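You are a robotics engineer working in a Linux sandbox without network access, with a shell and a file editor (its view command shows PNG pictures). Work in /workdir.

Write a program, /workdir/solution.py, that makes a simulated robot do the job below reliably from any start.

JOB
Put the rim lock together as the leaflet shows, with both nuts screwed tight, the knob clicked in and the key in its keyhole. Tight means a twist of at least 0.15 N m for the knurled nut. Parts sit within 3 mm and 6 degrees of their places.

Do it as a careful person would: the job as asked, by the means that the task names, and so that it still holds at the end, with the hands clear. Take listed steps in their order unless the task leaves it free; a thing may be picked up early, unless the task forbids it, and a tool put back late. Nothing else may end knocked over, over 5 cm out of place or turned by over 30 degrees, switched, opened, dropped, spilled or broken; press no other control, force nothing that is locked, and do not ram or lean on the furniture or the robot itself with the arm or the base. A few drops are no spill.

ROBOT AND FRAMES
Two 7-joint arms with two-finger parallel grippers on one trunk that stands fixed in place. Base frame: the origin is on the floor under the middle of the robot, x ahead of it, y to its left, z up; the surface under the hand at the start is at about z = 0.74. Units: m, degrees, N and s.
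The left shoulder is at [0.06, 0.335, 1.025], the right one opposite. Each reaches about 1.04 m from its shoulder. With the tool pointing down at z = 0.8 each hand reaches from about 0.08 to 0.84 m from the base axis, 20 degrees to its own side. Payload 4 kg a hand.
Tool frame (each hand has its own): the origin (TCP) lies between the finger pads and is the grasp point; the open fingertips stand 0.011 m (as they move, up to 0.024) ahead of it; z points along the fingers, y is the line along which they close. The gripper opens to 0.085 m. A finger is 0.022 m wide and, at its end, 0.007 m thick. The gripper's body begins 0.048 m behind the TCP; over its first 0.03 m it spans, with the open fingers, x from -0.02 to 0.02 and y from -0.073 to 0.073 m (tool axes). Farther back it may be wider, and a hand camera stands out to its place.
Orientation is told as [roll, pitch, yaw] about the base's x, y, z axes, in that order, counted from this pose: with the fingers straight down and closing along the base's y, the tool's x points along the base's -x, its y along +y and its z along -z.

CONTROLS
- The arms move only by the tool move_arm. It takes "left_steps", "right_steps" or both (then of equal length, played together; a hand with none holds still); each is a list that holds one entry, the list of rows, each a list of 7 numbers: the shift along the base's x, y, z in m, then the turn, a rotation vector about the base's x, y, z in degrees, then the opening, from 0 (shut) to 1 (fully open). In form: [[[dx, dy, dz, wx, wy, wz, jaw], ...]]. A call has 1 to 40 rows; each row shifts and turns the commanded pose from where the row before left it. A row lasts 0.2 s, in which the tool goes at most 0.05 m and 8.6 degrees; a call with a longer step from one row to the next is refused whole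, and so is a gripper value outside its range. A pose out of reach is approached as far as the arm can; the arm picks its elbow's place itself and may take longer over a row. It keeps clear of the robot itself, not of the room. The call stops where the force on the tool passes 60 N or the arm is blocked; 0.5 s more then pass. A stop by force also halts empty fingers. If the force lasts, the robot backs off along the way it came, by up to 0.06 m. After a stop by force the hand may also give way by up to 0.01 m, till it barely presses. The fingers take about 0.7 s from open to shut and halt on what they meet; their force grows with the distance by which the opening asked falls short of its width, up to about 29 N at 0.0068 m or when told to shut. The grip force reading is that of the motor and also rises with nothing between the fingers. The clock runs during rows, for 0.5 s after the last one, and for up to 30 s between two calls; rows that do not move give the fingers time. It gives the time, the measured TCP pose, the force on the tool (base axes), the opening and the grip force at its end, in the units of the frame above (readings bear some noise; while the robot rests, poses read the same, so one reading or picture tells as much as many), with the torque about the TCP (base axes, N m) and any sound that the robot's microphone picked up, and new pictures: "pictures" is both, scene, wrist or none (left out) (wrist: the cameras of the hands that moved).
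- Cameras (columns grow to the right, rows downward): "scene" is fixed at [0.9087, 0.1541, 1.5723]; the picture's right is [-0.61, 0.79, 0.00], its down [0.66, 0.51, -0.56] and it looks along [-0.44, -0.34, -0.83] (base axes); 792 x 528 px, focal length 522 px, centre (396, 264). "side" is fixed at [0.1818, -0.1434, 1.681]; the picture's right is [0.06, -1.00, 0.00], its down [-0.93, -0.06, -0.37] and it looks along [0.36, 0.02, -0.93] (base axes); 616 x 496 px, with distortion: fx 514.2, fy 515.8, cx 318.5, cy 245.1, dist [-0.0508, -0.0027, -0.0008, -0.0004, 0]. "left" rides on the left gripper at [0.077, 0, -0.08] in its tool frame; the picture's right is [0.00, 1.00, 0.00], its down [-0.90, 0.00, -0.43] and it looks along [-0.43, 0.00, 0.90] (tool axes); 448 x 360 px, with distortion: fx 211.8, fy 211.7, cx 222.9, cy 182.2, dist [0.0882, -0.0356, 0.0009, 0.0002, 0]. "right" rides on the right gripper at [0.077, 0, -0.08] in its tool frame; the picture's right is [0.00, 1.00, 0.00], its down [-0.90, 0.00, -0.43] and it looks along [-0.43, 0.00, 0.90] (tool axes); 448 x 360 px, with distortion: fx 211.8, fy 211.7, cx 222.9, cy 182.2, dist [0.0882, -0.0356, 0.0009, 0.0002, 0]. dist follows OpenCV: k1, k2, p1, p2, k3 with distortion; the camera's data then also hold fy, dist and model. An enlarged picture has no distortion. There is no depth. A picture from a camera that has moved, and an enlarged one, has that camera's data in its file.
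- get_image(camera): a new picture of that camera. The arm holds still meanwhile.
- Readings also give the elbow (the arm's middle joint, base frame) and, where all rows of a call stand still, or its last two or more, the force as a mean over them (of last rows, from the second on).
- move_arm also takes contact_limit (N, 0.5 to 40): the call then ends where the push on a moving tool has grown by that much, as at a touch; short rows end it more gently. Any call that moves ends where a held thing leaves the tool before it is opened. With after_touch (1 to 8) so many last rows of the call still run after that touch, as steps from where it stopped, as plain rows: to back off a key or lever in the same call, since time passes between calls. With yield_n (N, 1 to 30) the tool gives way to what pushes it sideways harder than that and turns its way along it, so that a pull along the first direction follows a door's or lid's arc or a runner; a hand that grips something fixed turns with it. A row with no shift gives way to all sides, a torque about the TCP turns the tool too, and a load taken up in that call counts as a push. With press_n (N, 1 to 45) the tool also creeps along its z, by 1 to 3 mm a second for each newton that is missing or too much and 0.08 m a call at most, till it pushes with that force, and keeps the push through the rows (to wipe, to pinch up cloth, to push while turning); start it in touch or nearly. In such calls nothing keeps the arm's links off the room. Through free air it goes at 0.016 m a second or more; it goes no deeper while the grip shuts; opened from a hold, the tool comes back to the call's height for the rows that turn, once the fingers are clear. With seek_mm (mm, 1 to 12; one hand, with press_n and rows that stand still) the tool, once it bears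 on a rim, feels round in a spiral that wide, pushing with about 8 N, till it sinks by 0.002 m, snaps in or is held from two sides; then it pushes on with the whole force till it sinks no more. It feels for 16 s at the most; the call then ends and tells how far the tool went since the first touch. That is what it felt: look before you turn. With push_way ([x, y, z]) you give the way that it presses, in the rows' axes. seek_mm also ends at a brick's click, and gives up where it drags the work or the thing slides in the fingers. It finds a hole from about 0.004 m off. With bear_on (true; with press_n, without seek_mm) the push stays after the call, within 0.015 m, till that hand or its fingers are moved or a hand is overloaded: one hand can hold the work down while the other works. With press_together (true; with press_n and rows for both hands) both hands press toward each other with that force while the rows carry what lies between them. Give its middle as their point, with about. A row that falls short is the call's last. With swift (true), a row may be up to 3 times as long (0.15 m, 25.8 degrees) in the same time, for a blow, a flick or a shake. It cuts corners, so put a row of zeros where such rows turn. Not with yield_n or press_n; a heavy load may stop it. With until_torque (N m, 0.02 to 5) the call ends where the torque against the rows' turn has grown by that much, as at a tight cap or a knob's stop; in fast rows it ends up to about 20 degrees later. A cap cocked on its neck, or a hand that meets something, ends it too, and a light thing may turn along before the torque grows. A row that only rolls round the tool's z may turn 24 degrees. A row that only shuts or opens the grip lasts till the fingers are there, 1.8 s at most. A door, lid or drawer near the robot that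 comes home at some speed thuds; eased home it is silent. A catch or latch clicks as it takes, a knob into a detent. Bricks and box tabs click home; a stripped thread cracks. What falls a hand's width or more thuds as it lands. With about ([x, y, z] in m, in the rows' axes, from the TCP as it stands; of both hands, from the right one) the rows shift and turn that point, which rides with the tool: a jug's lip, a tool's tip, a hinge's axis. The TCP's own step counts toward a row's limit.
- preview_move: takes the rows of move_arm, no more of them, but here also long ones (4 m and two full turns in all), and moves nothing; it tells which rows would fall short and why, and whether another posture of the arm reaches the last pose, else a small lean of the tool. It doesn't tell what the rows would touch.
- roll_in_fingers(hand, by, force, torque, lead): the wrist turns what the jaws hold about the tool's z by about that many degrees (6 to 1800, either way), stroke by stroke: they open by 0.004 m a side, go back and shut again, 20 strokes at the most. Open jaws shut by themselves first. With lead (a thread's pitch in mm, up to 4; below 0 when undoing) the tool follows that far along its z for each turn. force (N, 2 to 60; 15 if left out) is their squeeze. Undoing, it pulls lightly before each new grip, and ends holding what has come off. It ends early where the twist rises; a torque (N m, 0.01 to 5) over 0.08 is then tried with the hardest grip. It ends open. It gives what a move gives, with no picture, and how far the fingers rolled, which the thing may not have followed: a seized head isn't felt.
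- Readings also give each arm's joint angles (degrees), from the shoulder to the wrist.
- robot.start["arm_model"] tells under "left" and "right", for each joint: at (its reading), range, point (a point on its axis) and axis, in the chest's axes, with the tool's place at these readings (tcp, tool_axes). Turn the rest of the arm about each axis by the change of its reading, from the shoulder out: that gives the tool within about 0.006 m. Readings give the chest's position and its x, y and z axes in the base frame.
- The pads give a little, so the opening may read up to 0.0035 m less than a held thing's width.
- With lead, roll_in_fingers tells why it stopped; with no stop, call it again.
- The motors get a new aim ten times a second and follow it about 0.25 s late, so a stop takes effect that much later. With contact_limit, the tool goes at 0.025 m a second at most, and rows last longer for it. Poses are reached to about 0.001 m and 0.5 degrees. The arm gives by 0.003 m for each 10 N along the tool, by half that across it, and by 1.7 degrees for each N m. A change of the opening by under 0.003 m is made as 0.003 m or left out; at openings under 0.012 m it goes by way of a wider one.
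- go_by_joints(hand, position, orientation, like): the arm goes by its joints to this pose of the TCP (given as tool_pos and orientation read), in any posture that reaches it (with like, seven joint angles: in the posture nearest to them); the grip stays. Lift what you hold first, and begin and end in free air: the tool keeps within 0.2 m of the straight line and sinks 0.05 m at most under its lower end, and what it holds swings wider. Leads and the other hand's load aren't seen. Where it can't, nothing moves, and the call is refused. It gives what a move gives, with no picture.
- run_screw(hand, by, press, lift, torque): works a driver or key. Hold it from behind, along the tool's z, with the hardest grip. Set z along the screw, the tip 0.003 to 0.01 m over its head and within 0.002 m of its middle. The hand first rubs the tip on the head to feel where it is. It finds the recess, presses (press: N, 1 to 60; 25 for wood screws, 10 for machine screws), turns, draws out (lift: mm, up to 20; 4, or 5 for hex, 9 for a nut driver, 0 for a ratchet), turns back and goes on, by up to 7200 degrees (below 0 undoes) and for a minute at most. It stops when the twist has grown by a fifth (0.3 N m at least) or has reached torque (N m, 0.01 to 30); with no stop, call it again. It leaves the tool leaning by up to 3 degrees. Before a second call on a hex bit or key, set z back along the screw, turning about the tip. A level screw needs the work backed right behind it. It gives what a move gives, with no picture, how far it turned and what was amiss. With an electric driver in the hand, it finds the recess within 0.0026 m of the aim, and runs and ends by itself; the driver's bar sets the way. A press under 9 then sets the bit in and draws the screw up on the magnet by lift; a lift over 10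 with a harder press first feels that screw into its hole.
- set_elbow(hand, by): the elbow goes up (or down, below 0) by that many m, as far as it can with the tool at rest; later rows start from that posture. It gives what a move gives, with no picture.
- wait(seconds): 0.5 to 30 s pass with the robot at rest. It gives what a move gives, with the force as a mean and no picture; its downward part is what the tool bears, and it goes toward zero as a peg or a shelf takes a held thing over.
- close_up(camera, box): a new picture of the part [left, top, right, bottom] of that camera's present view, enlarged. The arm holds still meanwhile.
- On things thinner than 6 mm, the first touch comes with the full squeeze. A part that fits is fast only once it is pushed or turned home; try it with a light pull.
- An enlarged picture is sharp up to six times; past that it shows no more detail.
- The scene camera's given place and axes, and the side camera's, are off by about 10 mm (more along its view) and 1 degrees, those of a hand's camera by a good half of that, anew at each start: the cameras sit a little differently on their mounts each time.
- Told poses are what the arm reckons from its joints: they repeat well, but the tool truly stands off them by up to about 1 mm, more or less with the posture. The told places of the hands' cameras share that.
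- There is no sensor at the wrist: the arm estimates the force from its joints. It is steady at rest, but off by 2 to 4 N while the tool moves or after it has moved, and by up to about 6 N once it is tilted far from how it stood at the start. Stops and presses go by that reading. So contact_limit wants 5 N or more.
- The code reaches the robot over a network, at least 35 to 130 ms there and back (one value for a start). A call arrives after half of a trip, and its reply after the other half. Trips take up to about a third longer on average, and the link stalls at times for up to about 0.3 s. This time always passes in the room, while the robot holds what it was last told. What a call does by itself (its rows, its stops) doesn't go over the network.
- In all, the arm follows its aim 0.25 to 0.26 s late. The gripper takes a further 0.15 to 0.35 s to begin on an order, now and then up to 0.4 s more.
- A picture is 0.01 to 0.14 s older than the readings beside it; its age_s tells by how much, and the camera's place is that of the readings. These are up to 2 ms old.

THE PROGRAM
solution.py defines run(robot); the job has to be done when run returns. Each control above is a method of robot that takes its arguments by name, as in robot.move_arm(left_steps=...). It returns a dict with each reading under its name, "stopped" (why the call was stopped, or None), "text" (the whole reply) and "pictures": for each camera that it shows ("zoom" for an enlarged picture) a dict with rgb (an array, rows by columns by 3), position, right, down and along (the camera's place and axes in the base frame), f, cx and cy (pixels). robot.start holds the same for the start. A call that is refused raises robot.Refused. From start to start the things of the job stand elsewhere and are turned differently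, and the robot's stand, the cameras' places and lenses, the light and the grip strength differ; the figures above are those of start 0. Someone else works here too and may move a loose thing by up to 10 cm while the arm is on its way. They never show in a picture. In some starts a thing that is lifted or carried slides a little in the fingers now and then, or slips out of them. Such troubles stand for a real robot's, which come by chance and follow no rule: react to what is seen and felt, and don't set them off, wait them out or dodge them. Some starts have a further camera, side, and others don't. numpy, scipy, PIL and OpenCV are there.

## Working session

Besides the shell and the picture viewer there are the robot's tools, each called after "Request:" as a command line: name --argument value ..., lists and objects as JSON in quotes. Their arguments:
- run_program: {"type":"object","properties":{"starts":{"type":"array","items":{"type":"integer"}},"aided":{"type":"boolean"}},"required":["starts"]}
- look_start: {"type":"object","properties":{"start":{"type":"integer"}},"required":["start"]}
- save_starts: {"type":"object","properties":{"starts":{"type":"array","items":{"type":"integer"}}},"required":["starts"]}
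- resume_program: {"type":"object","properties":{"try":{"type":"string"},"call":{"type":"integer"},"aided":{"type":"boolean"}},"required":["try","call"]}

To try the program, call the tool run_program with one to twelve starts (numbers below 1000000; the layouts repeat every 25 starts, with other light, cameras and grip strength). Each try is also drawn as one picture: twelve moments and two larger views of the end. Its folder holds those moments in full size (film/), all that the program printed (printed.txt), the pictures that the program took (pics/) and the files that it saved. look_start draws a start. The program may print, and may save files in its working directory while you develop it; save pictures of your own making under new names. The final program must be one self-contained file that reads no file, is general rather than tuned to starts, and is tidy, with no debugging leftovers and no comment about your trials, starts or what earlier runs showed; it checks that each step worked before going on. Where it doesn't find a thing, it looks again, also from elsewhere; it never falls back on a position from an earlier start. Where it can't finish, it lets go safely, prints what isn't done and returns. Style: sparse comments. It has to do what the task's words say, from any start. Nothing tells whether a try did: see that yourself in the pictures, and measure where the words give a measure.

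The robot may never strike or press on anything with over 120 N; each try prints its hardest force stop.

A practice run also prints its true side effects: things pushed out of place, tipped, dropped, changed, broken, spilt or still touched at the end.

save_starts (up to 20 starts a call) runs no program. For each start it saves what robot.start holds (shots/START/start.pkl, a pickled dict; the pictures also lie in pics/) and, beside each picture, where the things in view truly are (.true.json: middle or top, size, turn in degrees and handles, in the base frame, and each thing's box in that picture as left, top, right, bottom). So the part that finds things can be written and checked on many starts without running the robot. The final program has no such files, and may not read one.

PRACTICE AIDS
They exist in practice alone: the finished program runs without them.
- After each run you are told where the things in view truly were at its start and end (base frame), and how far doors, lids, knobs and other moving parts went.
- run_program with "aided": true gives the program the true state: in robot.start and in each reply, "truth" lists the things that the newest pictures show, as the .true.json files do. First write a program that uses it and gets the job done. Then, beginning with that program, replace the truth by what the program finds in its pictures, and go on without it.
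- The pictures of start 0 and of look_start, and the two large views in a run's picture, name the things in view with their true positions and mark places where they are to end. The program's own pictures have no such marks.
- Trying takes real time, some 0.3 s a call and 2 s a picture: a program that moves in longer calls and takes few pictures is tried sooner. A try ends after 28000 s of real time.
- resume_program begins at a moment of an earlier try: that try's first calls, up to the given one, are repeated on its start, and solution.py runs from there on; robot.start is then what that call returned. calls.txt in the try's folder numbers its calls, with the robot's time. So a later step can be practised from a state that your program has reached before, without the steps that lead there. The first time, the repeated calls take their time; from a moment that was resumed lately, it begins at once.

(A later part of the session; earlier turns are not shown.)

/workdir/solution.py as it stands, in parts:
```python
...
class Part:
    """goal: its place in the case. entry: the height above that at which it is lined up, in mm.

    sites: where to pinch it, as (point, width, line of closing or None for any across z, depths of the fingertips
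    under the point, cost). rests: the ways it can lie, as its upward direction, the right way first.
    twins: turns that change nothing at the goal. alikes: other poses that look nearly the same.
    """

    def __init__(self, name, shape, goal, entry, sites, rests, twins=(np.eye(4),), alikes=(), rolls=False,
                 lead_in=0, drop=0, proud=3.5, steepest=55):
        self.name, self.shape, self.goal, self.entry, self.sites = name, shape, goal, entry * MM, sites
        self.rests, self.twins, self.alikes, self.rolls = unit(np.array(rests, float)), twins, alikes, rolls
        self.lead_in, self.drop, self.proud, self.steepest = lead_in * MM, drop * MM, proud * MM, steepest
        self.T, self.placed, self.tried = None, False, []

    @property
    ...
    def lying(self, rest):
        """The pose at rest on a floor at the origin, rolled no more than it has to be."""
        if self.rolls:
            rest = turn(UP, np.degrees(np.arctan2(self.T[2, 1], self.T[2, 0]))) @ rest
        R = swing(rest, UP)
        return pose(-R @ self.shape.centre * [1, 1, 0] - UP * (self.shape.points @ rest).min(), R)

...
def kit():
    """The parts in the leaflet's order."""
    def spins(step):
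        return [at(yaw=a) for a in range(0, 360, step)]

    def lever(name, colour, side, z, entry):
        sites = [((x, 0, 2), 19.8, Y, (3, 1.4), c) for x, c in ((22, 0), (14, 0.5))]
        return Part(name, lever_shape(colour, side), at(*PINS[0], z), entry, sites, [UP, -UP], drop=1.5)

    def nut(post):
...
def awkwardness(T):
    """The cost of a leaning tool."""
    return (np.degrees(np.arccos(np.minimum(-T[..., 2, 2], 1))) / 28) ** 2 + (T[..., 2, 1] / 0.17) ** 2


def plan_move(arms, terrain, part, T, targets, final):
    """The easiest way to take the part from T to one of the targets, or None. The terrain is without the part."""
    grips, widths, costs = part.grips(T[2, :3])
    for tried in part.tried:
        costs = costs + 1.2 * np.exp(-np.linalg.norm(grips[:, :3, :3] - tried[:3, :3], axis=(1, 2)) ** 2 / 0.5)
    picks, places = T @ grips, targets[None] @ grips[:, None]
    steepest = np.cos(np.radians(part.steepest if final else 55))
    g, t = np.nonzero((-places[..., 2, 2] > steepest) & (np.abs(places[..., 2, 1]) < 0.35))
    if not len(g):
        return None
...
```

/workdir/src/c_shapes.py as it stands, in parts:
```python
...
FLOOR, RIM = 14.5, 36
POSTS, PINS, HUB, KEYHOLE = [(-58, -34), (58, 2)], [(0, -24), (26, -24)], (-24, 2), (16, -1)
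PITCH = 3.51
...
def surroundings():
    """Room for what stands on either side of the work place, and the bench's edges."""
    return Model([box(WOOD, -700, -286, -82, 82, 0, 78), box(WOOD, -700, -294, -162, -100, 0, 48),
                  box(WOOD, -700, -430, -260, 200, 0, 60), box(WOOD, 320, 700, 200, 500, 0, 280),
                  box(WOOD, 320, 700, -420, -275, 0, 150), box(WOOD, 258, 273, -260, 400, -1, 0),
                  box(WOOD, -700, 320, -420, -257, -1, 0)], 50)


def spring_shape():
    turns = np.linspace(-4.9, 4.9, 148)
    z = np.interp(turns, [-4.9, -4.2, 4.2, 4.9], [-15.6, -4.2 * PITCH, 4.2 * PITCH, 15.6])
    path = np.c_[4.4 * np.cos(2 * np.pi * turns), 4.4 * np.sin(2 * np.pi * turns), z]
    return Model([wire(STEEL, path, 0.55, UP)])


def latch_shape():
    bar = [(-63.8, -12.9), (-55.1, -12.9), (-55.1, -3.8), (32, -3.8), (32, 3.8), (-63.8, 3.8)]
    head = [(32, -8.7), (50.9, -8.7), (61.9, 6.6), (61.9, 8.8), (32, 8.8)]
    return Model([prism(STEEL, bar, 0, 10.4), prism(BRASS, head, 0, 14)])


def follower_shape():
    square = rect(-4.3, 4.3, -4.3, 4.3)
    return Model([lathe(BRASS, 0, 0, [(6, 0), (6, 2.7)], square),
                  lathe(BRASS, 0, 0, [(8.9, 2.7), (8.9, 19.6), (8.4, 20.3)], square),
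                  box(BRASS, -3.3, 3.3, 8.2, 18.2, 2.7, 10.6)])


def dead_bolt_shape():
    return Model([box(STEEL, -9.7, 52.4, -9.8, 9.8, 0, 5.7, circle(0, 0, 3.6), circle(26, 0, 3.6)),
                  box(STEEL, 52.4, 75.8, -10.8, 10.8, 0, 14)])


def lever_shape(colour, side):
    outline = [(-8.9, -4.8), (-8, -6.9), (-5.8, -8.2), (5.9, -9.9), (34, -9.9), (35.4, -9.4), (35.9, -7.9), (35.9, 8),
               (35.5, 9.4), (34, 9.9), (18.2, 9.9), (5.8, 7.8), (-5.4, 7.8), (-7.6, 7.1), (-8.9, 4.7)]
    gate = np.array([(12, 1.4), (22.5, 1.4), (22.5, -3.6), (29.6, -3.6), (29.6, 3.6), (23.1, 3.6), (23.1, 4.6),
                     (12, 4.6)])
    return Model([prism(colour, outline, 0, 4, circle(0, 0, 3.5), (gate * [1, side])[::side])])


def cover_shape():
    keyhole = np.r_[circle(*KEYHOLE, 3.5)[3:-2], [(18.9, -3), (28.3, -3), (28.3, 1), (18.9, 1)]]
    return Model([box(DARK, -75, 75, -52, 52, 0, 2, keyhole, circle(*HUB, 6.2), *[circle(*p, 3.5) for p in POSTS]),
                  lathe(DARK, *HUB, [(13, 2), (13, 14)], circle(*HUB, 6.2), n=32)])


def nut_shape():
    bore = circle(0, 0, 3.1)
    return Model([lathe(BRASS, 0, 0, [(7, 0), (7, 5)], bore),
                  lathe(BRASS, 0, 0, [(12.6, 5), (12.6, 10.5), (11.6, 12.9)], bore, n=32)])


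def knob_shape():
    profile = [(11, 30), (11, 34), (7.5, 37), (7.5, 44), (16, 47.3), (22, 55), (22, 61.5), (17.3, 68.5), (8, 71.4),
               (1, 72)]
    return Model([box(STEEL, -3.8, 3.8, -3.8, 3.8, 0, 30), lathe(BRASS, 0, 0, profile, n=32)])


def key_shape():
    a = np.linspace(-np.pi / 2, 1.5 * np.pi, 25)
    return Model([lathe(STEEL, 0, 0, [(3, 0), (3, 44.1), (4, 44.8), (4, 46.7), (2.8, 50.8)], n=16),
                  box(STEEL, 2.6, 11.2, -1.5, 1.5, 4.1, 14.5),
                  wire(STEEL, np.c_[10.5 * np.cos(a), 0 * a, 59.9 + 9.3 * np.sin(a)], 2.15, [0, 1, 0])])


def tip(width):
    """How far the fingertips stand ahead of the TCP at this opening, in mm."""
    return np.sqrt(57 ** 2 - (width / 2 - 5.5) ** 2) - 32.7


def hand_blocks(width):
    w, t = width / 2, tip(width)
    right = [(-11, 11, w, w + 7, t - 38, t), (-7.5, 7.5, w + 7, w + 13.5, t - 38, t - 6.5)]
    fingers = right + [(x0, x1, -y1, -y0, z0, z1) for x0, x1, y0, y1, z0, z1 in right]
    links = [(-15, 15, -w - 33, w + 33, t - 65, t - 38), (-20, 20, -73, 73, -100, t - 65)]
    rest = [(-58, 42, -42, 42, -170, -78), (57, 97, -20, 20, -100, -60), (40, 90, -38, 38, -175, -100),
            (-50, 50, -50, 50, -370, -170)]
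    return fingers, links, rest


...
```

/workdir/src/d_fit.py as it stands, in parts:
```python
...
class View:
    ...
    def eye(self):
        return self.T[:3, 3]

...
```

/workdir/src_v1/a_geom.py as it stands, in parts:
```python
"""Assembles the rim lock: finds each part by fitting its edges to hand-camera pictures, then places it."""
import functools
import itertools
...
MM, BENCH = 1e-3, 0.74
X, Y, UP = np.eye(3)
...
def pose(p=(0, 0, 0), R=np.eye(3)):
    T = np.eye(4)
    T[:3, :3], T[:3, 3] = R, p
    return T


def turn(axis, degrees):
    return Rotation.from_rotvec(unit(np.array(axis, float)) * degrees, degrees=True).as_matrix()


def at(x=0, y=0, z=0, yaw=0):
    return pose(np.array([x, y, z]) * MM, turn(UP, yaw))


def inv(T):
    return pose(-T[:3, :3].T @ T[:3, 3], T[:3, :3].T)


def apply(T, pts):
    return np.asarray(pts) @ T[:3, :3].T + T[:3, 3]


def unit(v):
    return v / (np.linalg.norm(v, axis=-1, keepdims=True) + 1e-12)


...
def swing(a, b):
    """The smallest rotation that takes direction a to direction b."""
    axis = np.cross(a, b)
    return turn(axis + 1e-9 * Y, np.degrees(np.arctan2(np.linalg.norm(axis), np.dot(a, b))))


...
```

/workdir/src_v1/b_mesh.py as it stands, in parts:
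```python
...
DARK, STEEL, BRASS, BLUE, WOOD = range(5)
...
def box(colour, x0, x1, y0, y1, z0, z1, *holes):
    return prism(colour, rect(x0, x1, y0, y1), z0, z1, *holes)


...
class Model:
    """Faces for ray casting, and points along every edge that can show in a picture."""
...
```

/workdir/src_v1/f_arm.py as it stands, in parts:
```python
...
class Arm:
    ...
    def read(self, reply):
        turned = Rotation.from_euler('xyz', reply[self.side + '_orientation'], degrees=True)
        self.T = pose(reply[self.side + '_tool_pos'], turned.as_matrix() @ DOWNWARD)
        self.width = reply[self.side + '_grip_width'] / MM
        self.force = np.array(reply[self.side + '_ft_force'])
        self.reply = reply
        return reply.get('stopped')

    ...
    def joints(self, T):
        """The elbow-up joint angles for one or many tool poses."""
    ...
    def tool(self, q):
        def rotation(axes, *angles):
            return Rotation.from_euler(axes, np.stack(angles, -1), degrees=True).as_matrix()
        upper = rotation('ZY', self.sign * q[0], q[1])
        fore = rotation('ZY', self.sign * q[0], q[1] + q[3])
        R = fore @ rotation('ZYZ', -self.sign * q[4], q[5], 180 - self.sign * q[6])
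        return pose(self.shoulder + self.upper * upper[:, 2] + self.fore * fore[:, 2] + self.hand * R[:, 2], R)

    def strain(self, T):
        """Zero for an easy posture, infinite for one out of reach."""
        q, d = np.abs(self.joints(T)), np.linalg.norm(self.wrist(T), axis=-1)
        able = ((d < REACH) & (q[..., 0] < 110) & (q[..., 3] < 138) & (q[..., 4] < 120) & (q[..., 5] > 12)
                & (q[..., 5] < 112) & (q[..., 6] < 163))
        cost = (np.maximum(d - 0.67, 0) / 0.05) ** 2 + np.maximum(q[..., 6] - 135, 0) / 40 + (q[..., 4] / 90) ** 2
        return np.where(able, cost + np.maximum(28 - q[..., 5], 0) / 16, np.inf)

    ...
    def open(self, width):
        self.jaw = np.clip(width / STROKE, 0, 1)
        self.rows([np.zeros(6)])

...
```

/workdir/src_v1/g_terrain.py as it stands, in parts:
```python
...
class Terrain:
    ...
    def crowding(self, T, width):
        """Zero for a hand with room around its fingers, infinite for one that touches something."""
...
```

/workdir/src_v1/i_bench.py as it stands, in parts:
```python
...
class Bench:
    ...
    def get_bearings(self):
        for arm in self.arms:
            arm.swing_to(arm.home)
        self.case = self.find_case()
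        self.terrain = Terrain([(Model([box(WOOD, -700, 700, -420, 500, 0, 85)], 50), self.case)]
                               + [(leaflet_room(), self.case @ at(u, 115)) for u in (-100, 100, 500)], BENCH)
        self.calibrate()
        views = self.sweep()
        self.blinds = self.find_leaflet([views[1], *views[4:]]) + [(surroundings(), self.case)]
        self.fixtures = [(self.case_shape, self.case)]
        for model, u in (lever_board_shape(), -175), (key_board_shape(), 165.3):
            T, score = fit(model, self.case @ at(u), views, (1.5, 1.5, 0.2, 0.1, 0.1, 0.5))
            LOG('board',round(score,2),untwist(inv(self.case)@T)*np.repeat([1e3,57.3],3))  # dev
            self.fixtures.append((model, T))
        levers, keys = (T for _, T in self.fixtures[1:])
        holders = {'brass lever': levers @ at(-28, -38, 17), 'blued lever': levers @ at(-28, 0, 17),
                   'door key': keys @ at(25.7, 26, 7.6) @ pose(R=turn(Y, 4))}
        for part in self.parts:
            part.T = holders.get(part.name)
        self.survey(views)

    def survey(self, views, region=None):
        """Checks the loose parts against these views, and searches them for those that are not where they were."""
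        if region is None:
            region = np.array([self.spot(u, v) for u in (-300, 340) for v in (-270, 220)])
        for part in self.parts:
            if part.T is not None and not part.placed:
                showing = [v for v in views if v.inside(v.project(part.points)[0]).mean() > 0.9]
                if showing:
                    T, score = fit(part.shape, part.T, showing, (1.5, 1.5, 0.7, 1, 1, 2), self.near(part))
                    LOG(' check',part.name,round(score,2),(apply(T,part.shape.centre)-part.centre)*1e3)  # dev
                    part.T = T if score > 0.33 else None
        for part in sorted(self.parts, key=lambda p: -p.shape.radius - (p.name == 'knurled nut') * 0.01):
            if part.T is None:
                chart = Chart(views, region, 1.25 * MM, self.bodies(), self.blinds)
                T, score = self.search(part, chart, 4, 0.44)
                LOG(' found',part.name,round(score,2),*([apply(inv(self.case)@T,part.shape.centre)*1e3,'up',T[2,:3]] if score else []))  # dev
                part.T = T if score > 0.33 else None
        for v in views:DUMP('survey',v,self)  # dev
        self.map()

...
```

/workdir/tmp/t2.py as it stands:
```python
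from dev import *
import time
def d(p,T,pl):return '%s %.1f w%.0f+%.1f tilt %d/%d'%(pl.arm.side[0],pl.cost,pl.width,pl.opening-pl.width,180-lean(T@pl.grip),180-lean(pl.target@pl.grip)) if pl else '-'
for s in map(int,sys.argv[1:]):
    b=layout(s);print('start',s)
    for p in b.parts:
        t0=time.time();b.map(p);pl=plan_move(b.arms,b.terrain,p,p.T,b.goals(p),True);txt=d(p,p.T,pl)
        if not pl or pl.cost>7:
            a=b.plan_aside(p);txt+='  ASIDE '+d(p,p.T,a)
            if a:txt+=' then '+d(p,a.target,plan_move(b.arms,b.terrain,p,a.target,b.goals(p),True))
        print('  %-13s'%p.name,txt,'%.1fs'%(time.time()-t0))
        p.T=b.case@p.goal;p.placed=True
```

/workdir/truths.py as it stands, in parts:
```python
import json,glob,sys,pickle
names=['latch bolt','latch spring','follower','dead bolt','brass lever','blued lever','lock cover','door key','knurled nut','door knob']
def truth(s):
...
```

View /workdir/tmp/a.png

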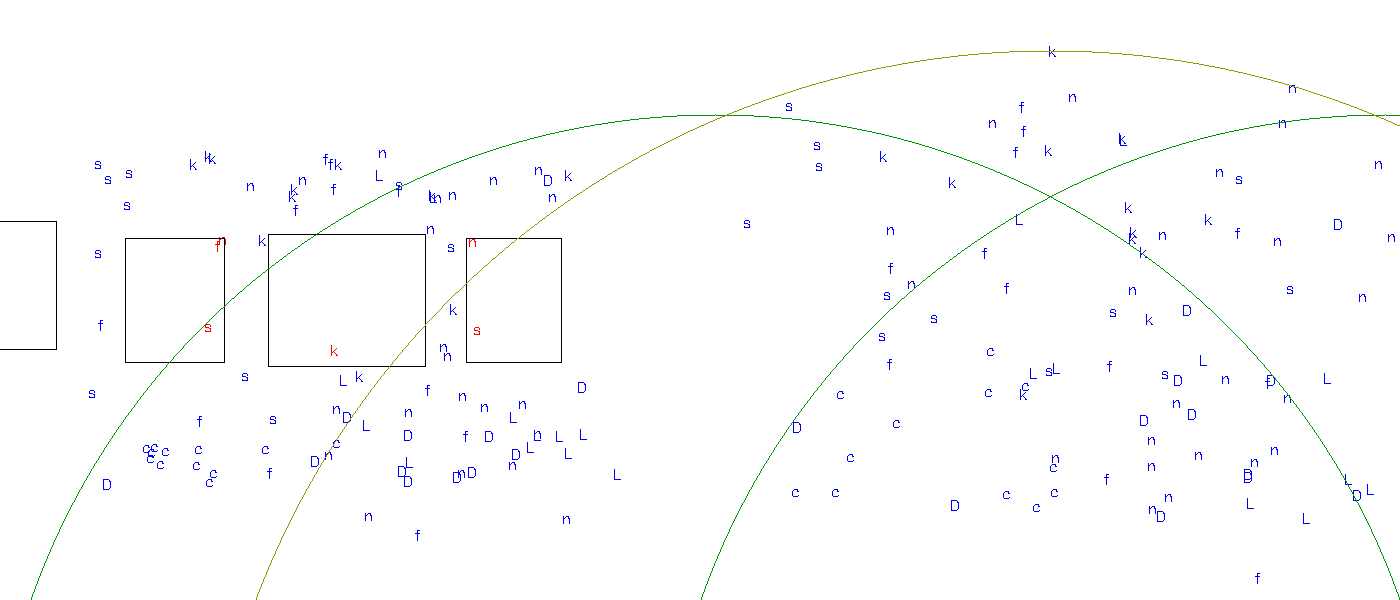

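```bash
cd /workdir && export OMP_NUM_THREADS=1 OPENBLAS_NUM_THREADS=1 && python3 - <<'E'
s=open('src/c_shapes.py').read()
s=s.replace('''    links = [(-15, 15, -w - 33, w + 33, t - 65, t - 38), (-20, 20, -73, 73, -100, t - 65)]
    rest = [(-58, 42, -42, 42, -170, -78), (57, 97, -20, 20, -100, -60), (40, 90, -38, 38, -175, -100),
            (-50, 50, -50, 50, -370, -170)]
''','''    steps = (15, w + 33, t - 55, t - 38), (20, 0.71 * w + 45, t - 72, t - 55), (20, 0.3 * w + 62, -100, t - 72)
    links = [(-x, x, -y, y, z0, z1) for x, y, z0, z1 in steps]
    rest = [(-55, 40, -42, 42, -170, -85), (57, 99, -18, 18, -125, -80), (40, 86, -45, 45, -175, -125),
            (-50, 50, -50, 50, -370, -170)]
''')
s=s.replace('''    return Model([box(WOOD, -700, -286, -82, 82, 0, 78), box(WOOD, -700, -294, -162, -100, 0, 48),
                  box(WOOD, -700, -430''','''    return Model([box(WOOD, -700, -292, -52, 82, 0, 76), box(WOOD, -700, -305, -72, 96, 0, 25),
                  box(WOOD, -700, -297, -162, -102, 0, 50),
                  box(WOOD, -700, -430''')
open('src/c_shapes.py','w').write(s)
E
cat > src/h_parts.py <<'E'
# The parts, and the ways to take hold of them.

class Part:
    """goal: its place in the case. entry: the height above that at which it is lined up, in mm.

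    sites: where to pinch it, as (point, width, line of closing or None for any across z, depths of the fingertips
    under the point, cost). rests: the ways it can lie, as its upward direction, the right way first.
    twins: turns that change nothing at the goal. alikes: other poses that look nearly the same.
    drop: the height at which it is let go. proud: how far above its goal it may stop and yet be in.
    """

    def __init__(self, name, shape, goal, entry, sites, rests, twins=(np.eye(4),), alikes=(), rolls=False,
                 lead_in=0, drop=0, proud=4.5, steepest=55, peg=False):
        self.name, self.shape, self.goal, self.entry, self.sites = name, shape, goal, entry * MM, sites
        self.rests, self.twins, self.alikes, self.rolls = unit(np.array(rests, float)), twins, alikes, rolls
        self.lead_in, self.drop, self.proud = lead_in * MM, drop * MM, proud * MM
        self.steepest, self.peg = steepest, peg
        self.T, self.placed, self.tried, self.misses = None, False, [], []

    @property
    def centre(self):
        return apply(self.T, self.shape.centre)

    @property
    def points(self):
        return apply(self.T, self.shape.points[:800])

    def lying(self, rest):
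        """The pose at rest on a floor at the origin, rolled no more than it has to be."""
        if self.rolls:
            rest = turn(UP, np.degrees(np.arctan2(self.T[2, 1], self.T[2, 0]))) @ rest
        R = swing(rest, UP)
        return pose(-R @ self.shape.centre * [1, 1, 0] - UP * (self.shape.points @ rest).min(), R)

    def grips(self, up, skews):
        """The holds on the part when this direction of it points up: tool poses in its frame, widths and costs.

        With each comes the pose from which the fingers shut; from a skew one, they turn the part as they do.
        """
        upright = abs(up[2]) > 0.75
        floor = UP * np.sign(up[2]) if upright else up
        level = unit(np.cross(UP, up) + 1e-6 * Y)
        spins = range(0, 360, 15) if upright else [a + b for a in (0, 180) for b in (0, 5, -5, 11, -11, 19, -19, 28, -28)]
        pitches = np.radians(np.arange(0, 360, 9))[:, None]
        found = []
        for point, width, closing, depths, cost in self.sites:
            pivot = pose(np.array(point) * MM)
            skewed = [(pivot @ pose(R=turn(up, a)) @ inv(pivot), abs(a) / 10) for a in skews
                      if not (a and upright and closing is None)]
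            for y in [turn(UP, a) @ level for a in spins] if closing is None else [closing, -closing]:
                first = X if y[2] else UP
                zs = first * np.cos(pitches) + np.cross(y, first) * np.sin(pitches)
                for z in zs[(np.maximum(zs @ up, zs @ floor) < -0.55) & (abs(y @ up) < 0.5)]:
                    x = np.cross(y, z)
                    slope = abs(x @ floor) + 1e-6
                    for k, depth in enumerate(depths):
                        # A slanted finger holds the part near its lower corner.
                        aside = max(0, 11 - 0.4 * depth / slope) if slope > 0.08 else 0
                        past = (depth - (11 - aside) * slope) / -(z @ floor)
                        origin = point + (past - tip(width)) * z + aside * np.sign(x @ floor) * x
                        grip = pose(origin * MM, np.c_[x, y, z])
                        found += [(grip, S @ grip, width, cost + 0.6 * k + extra) for S, extra in skewed]
        return [np.array(column) for column in zip(*found)]

    def span(self, grip, width):
        """How wide the fingers have to be for this pose of theirs to clear all of the part, in mm."""
        x, y, z = (apply(inv(grip), self.shape.points[:1500]) / MM).T
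        return 2 * np.abs(y[(np.abs(x) < 11.7) & (z < tip(width) + 0.7)]).max(initial=0)


def kit():
    """The parts in the leaflet's order."""
    def spins(step):
        return [at(yaw=a) for a in range(0, 360, step)]

    def lever(name, colour, side, z, entry):
        sites = [((x, 0, 2), 19.8, Y, (3, 1.4), c) for x, c in ((22, 0), (14, 0.5))]
        return Part(name, lever_shape(colour, side), at(*PINS[0], z), entry, sites, [UP, -UP], drop=1.5, proud=4)

    def nut(post):
        return Part('knurled nut', nut_shape(), at(*post, 38), 11, [((0, 0, 8.5), 25.2, None, (5, 3, 1), 0)],
                    [UP, X, -UP], spins(30), rolls=True, proud=8.2, steepest=2.5, peg=True)

    screws = [at(0, 0, PITCH * a / 360, a) for a in range(-360, 361, 45) if a]
    flip = pose(R=turn(X, 180))
    return [
        Part('latch spring', spring_shape(), at(-53.8, 27.1, FLOOR + 5) @ pose(R=turn(Y, 90)), 6,
             [((0, 0, z), 10, None, (2.8, 1.8), abs(z) / 4) for z in (0, -7, 7, -16, 16)], [X, UP],
             [T @ F for T in spins(5) for F in (np.eye(4), flip)], screws, rolls=True, drop=4.4),
        Part('latch bolt', latch_shape(), at(25.5, 27.1, FLOOR), 10,
             [((x, 0, 5.2), 7.6, Y, (3.7, 1.7, -0.5), abs(x - 8) / 15) for x in (8, -4, 18, -18, -36)]
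             + [((42, 0, 9), 17.5, Y, (6, 2), 3), ((8, 0, 5.2), 10.4, UP, (3, 1), 0), ((44, 0, 7), 14, UP, (7,), 3)],
             [UP, Y, -Y, -UP], lead_in=4),
        Part('follower', follower_shape(), at(*HUB, FLOOR - 2.7, 0.7), 15,
             [((0, 0, 17), 17.8, None, (2.9,), 0), ((0, 0, 15.5), 17.8, None, (7, 4.5), 0.5)],
             [UP, (0.95, -0.32, 0), (-0.95, -0.32, 0), -UP], alikes=spins(90)[1:], peg=True),
        Part('dead bolt', dead_bolt_shape(), at(*PINS[0], FLOOR), 19,
             [((x, 0, 2.85), 19.6, Y, (1.7,), abs(x - 40) / 15) for x in (40, 30, 18, 0)]
             + [((64, 0, 8), 21.6, Y, (6, 2, -1.5), 1.5), ((64, 0, 7), 14, UP, (7, 2), 0)],
             [UP, Y, -Y, (0.12, 0, -1)]),
        lever('brass lever', BRASS, 1, FLOOR + 5.8, 13), lever('blued lever', BLUE, -1, FLOOR + 9.8, 9),
        Part('lock cover', cover_shape(), at(0, 0, RIM), 13,
             [((*HUB, 8), 26, turn(UP, a) @ X, (4.8,), abs(a) / 40) for a in range(-75, 91, 15)], [UP], steepest=20),
        nut(POSTS[0]), nut(POSTS[1]),
        Part('door knob', knob_shape(), at(*HUB, 20), 33,
             [((0, 0, 58.2), 44, None, (16, 11, 6), 0)] + [((0, 0, z), 10.7, None, (5, 3), 5) for z in (17, 11)],
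             [(0.95, 0, 0.31), UP, -UP], spins(90), [at(yaw=a) for a in (-30, -15, 15, 30, 45)], rolls=True, proud=7,
             peg=True),
        Part('door key', key_shape(), at(*KEYHOLE, 12), 29,
             [((0, 0, 59.9), 4.3, Y, (9, 6, 1.5), 0), ((0, 0, 33), 6, X, (2,), 3)], [UP, Y, -Y], steepest=50, peg=True)]


E
cat > src/j_plan.py <<'E'
# Choosing an arm and a grip.

HOVER = 45 * MM
Plan = collections.namedtuple('Plan', 'arm grip approach width opening target cost')


def awkwardness(T):
    """The cost of a leaning tool."""
    return (np.degrees(np.arccos(np.minimum(-T[..., 2, 2], 1))) / 28) ** 2 + (T[..., 2, 1] / 0.17) ** 2


def plan_move(arms, terrain, part, T, targets, final, skews=(0,)):
    """The easiest way to take the part from T to one of the targets, or None. The terrain is without the part."""
    holds = part.grips(T[2, :3], skews)
    if not holds:
        return None
    grips, approaches, widths, costs = holds
    for tried in part.tried:
        costs = costs + 1.2 * np.exp(-np.linalg.norm(grips[:, :3, :3] - tried[:3, :3], axis=(1, 2)) ** 2 / 0.5)
    picks = T @ approaches
    costs = np.array([np.maximum(arm.strain(picks), arm.strain(picks @ pose(-UP * HOVER))) + 0.3 * arm.parked
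                      for arm in arms]) + costs + awkwardness(picks)
    ups = np.einsum('ti,gij->gtj', targets[:, 2, :3], grips[:, :3, :3])
    steepest = np.cos(np.radians(part.steepest if final else 55))
    g, t = np.nonzero((-ups[..., 2] > steepest) & (np.abs(ups[..., 1]) < (0.2 if final else 0.5))
                      & np.isfinite(costs).any(0)[:, None])
    if not len(g):
        return None
    places = targets[t] @ grips[g]
    # The camera has to see past the part to its underside.
    sight = unit(places[:, :3, :3] @ arms[0].camera[:3, 3])[:, 2]
    total = costs[:, g] + awkwardness(places) + final * 40 * np.maximum(sight - 0.9, 0)
    total += [np.maximum(arm.strain(places), arm.strain(pose(UP * HOVER) @ places))
              + np.abs(arm.joints(picks)[g, 6] - arm.joints(places)[:, 6]) / 600 for arm in arms]

    @functools.cache
    def room_to_pick(k):
        if part.span(grips[k], widths[k]) < widths[k] + 1.4:
            least = max(widths[k], part.span(approaches[k], widths[k]) - 1.4)
            return min((max(terrain.crowding(picks[k] @ pose(-UP * back), least + gap) for back in (0, 0.02)) + cost,
                        least + gap) for gap, cost in ((9, 0), (6, 0.3), (3.5, 1)))
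        return np.inf, 0

    @functools.cache
    def room_to_place(k):
        return terrain.crowding(places[k], widths[g[k]] + 0.5)

    best = None
    for a, k in zip(*np.unravel_index(np.argsort(total, axis=None), total.shape)):
        if total[a, k] >= (best.cost if best else np.inf):
            break
        cost, opening = room_to_pick(g[k])
        if total[a, k] + cost < (best.cost if best else np.inf):
            cost += total[a, k] + room_to_place(k)
            if cost < (best.cost if best else np.inf):
                best = Plan(arms[a], grips[g[k]], approaches[g[k]], widths[g[k]], opening, targets[t[k]], cost)
    return best


E
sed -i 's/^import functools/import collections\nimport functools/' src/a_geom.py
./py tmp/t2.py 1 4 5 9 10 11 2>&1 | grep -v lever
```

```text
start 1
  latch spring  l 2.0 w10+9.0 tilt 5/1 0.4s
  latch bolt    l 2.1 w8+9.0 tilt 8/9 0.1s
  follower      l 0.5 w18+9.0 tilt 2/0 0.1s
  dead bolt     -  ASIDE l 4.2 w22+9.0 tilt 9/8 then l 3.2 w20+9.0 tilt 0/0 0.6s
  lock cover    l 0.4 w26+9.0 tilt 0/0 0.1s
  knurled nut   -  ASIDE r 2.2 w25+9.0 tilt 15/17 then l 0.3 w25+9.0 tilt 0/0 0.3s
  knurled nut   -  ASIDE l 1.2 w25+9.0 tilt 10/8 then r 0.3 w25+9.0 tilt 0/0 0.4s
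  door knob     -  ASIDE r 9.0 w11+3.5 tilt 0/0 then l 5.4 w44+9.0 tilt 27/45 1.1s
  door key      r 0.9 w4+9.0 tilt 13/8 0.1s
start 4
  latch spring  l 6.9 w10+9.0 tilt 28/27 1.0s
  latch bolt    r 1.4 w8+9.0 tilt 9/9 0.1s
  follower      l 0.6 w18+9.0 tilt 2/0 0.1s
  dead bolt     r 3.3 w20+9.0 tilt 0/0 0.1s
  lock cover    l 0.5 w26+9.0 tilt 0/0 0.1s
  knurled nut   r 0.3 w25+9.0 tilt 1/0 0.1s
  knurled nut   r 0.6 w25+9.0 tilt 6/0 0.1s
  door knob     r 5.1 w44+9.0 tilt 18/54 0.2s
  door key      r 1.0 w4+9.0 tilt 14/8 0.0s
start 5
  latch spring  l 2.9 w10+9.0 tilt 9/9 0.6s
  latch bolt    l 1.9 w8+9.0 tilt 1/0 0.1s
  follower      -  ASIDE - 1.2s
  dead bolt     -  ASIDE l 1.8 w22+9.0 tilt 0/0 then l 3.0 w20+9.0 tilt 0/0 0.6s
  lock cover    r 0.4 w26+9.0 tilt 0/0 0.1s
  knurled nut   l 2.4 w25+9.0 tilt 1/0 0.3s
  knurled nut   r 0.5 w25+9.0 tilt 0/0 0.2s
  door knob     l 0.3 w44+9.0 tilt 0/0 0.2s
  door key      r 1.0 w4+9.0 tilt 14/8 0.1s
start 9
  latch spring  r 2.3 w10+9.0 tilt 5/1 0.4s
  latch bolt    r 1.8 w8+9.0 tilt 8/8 0.1s
  follower      r 1.2 w18+9.0 tilt 9/9 0.1s
  dead bolt     r 3.1 w20+9.0 tilt 2/0 0.2s
  lock cover    r 0.5 w26+9.0 tilt 0/0 0.1s
  knurled nut   -  ASIDE r 0.7 w25+9.0 tilt 7/8 then r 0.3 w25+9.0 tilt 0/0 0.3s
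  knurled nut   r 2.3 w25+9.0 tilt 2/0 0.2s
  door knob     r 16.8 w44+6.0 tilt 55/18  ASIDE l 19.3 w44+9.0 tilt 26/26 then r 4.5 w44+9.0 tilt 35/36 2.3s
  door key      r 0.9 w4+9.0 tilt 13/9 0.1s
start 10
  latch spring  l 2.4 w10+9.0 tilt 9/8 0.4s
  latch bolt    r 4.1 w8+9.0 tilt 7/8 0.1s
  follower      l 2.9 w18+9.0 tilt 17/17 0.1s
  dead bolt     r 3.2 w20+9.0 tilt 1/0 0.2s
  lock cover    l 0.4 w26+9.0 tilt 0/0 0.1s
  knurled nut   l 0.3 w25+9.0 tilt 1/0 0.1s
  knurled nut   r 0.3 w25+9.0 tilt 0/0 0.1s
  door knob     -  ASIDE l 2.4 w44+9.0 tilt 9/10 then r 4.8 w44+9.0 tilt 35/36 0.6s
  door key      r 0.9 w4+9.0 tilt 13/9 0.1s
start 11
  latch spring  r 7.6 w10+3.5 tilt 2/0  ASIDE r 7.5 w10+3.5 tilt 2/0 then r 1.4 w10+9.0 tilt 9/9 2.9s
  latch bolt    l 2.0 w8+9.0 tilt 8/9 0.1s
  follower      l 0.5 w18+9.0 tilt 0/0 0.1s
  dead bolt     r 3.2 w20+9.0 tilt 2/0 0.2s
  lock cover    r 0.3 w26+9.0 tilt 0/0 0.1s
  knurled nut   l 0.3 w25+9.0 tilt 2/0 0.1s
  knurled nut   r 0.6 w25+9.0 tilt 0/0 0.1s
  door knob     l 6.6 w44+6.0 tilt 35/35 0.3s
  door key      r 0.9 w4+9.0 tilt 13/8 0.1s
```

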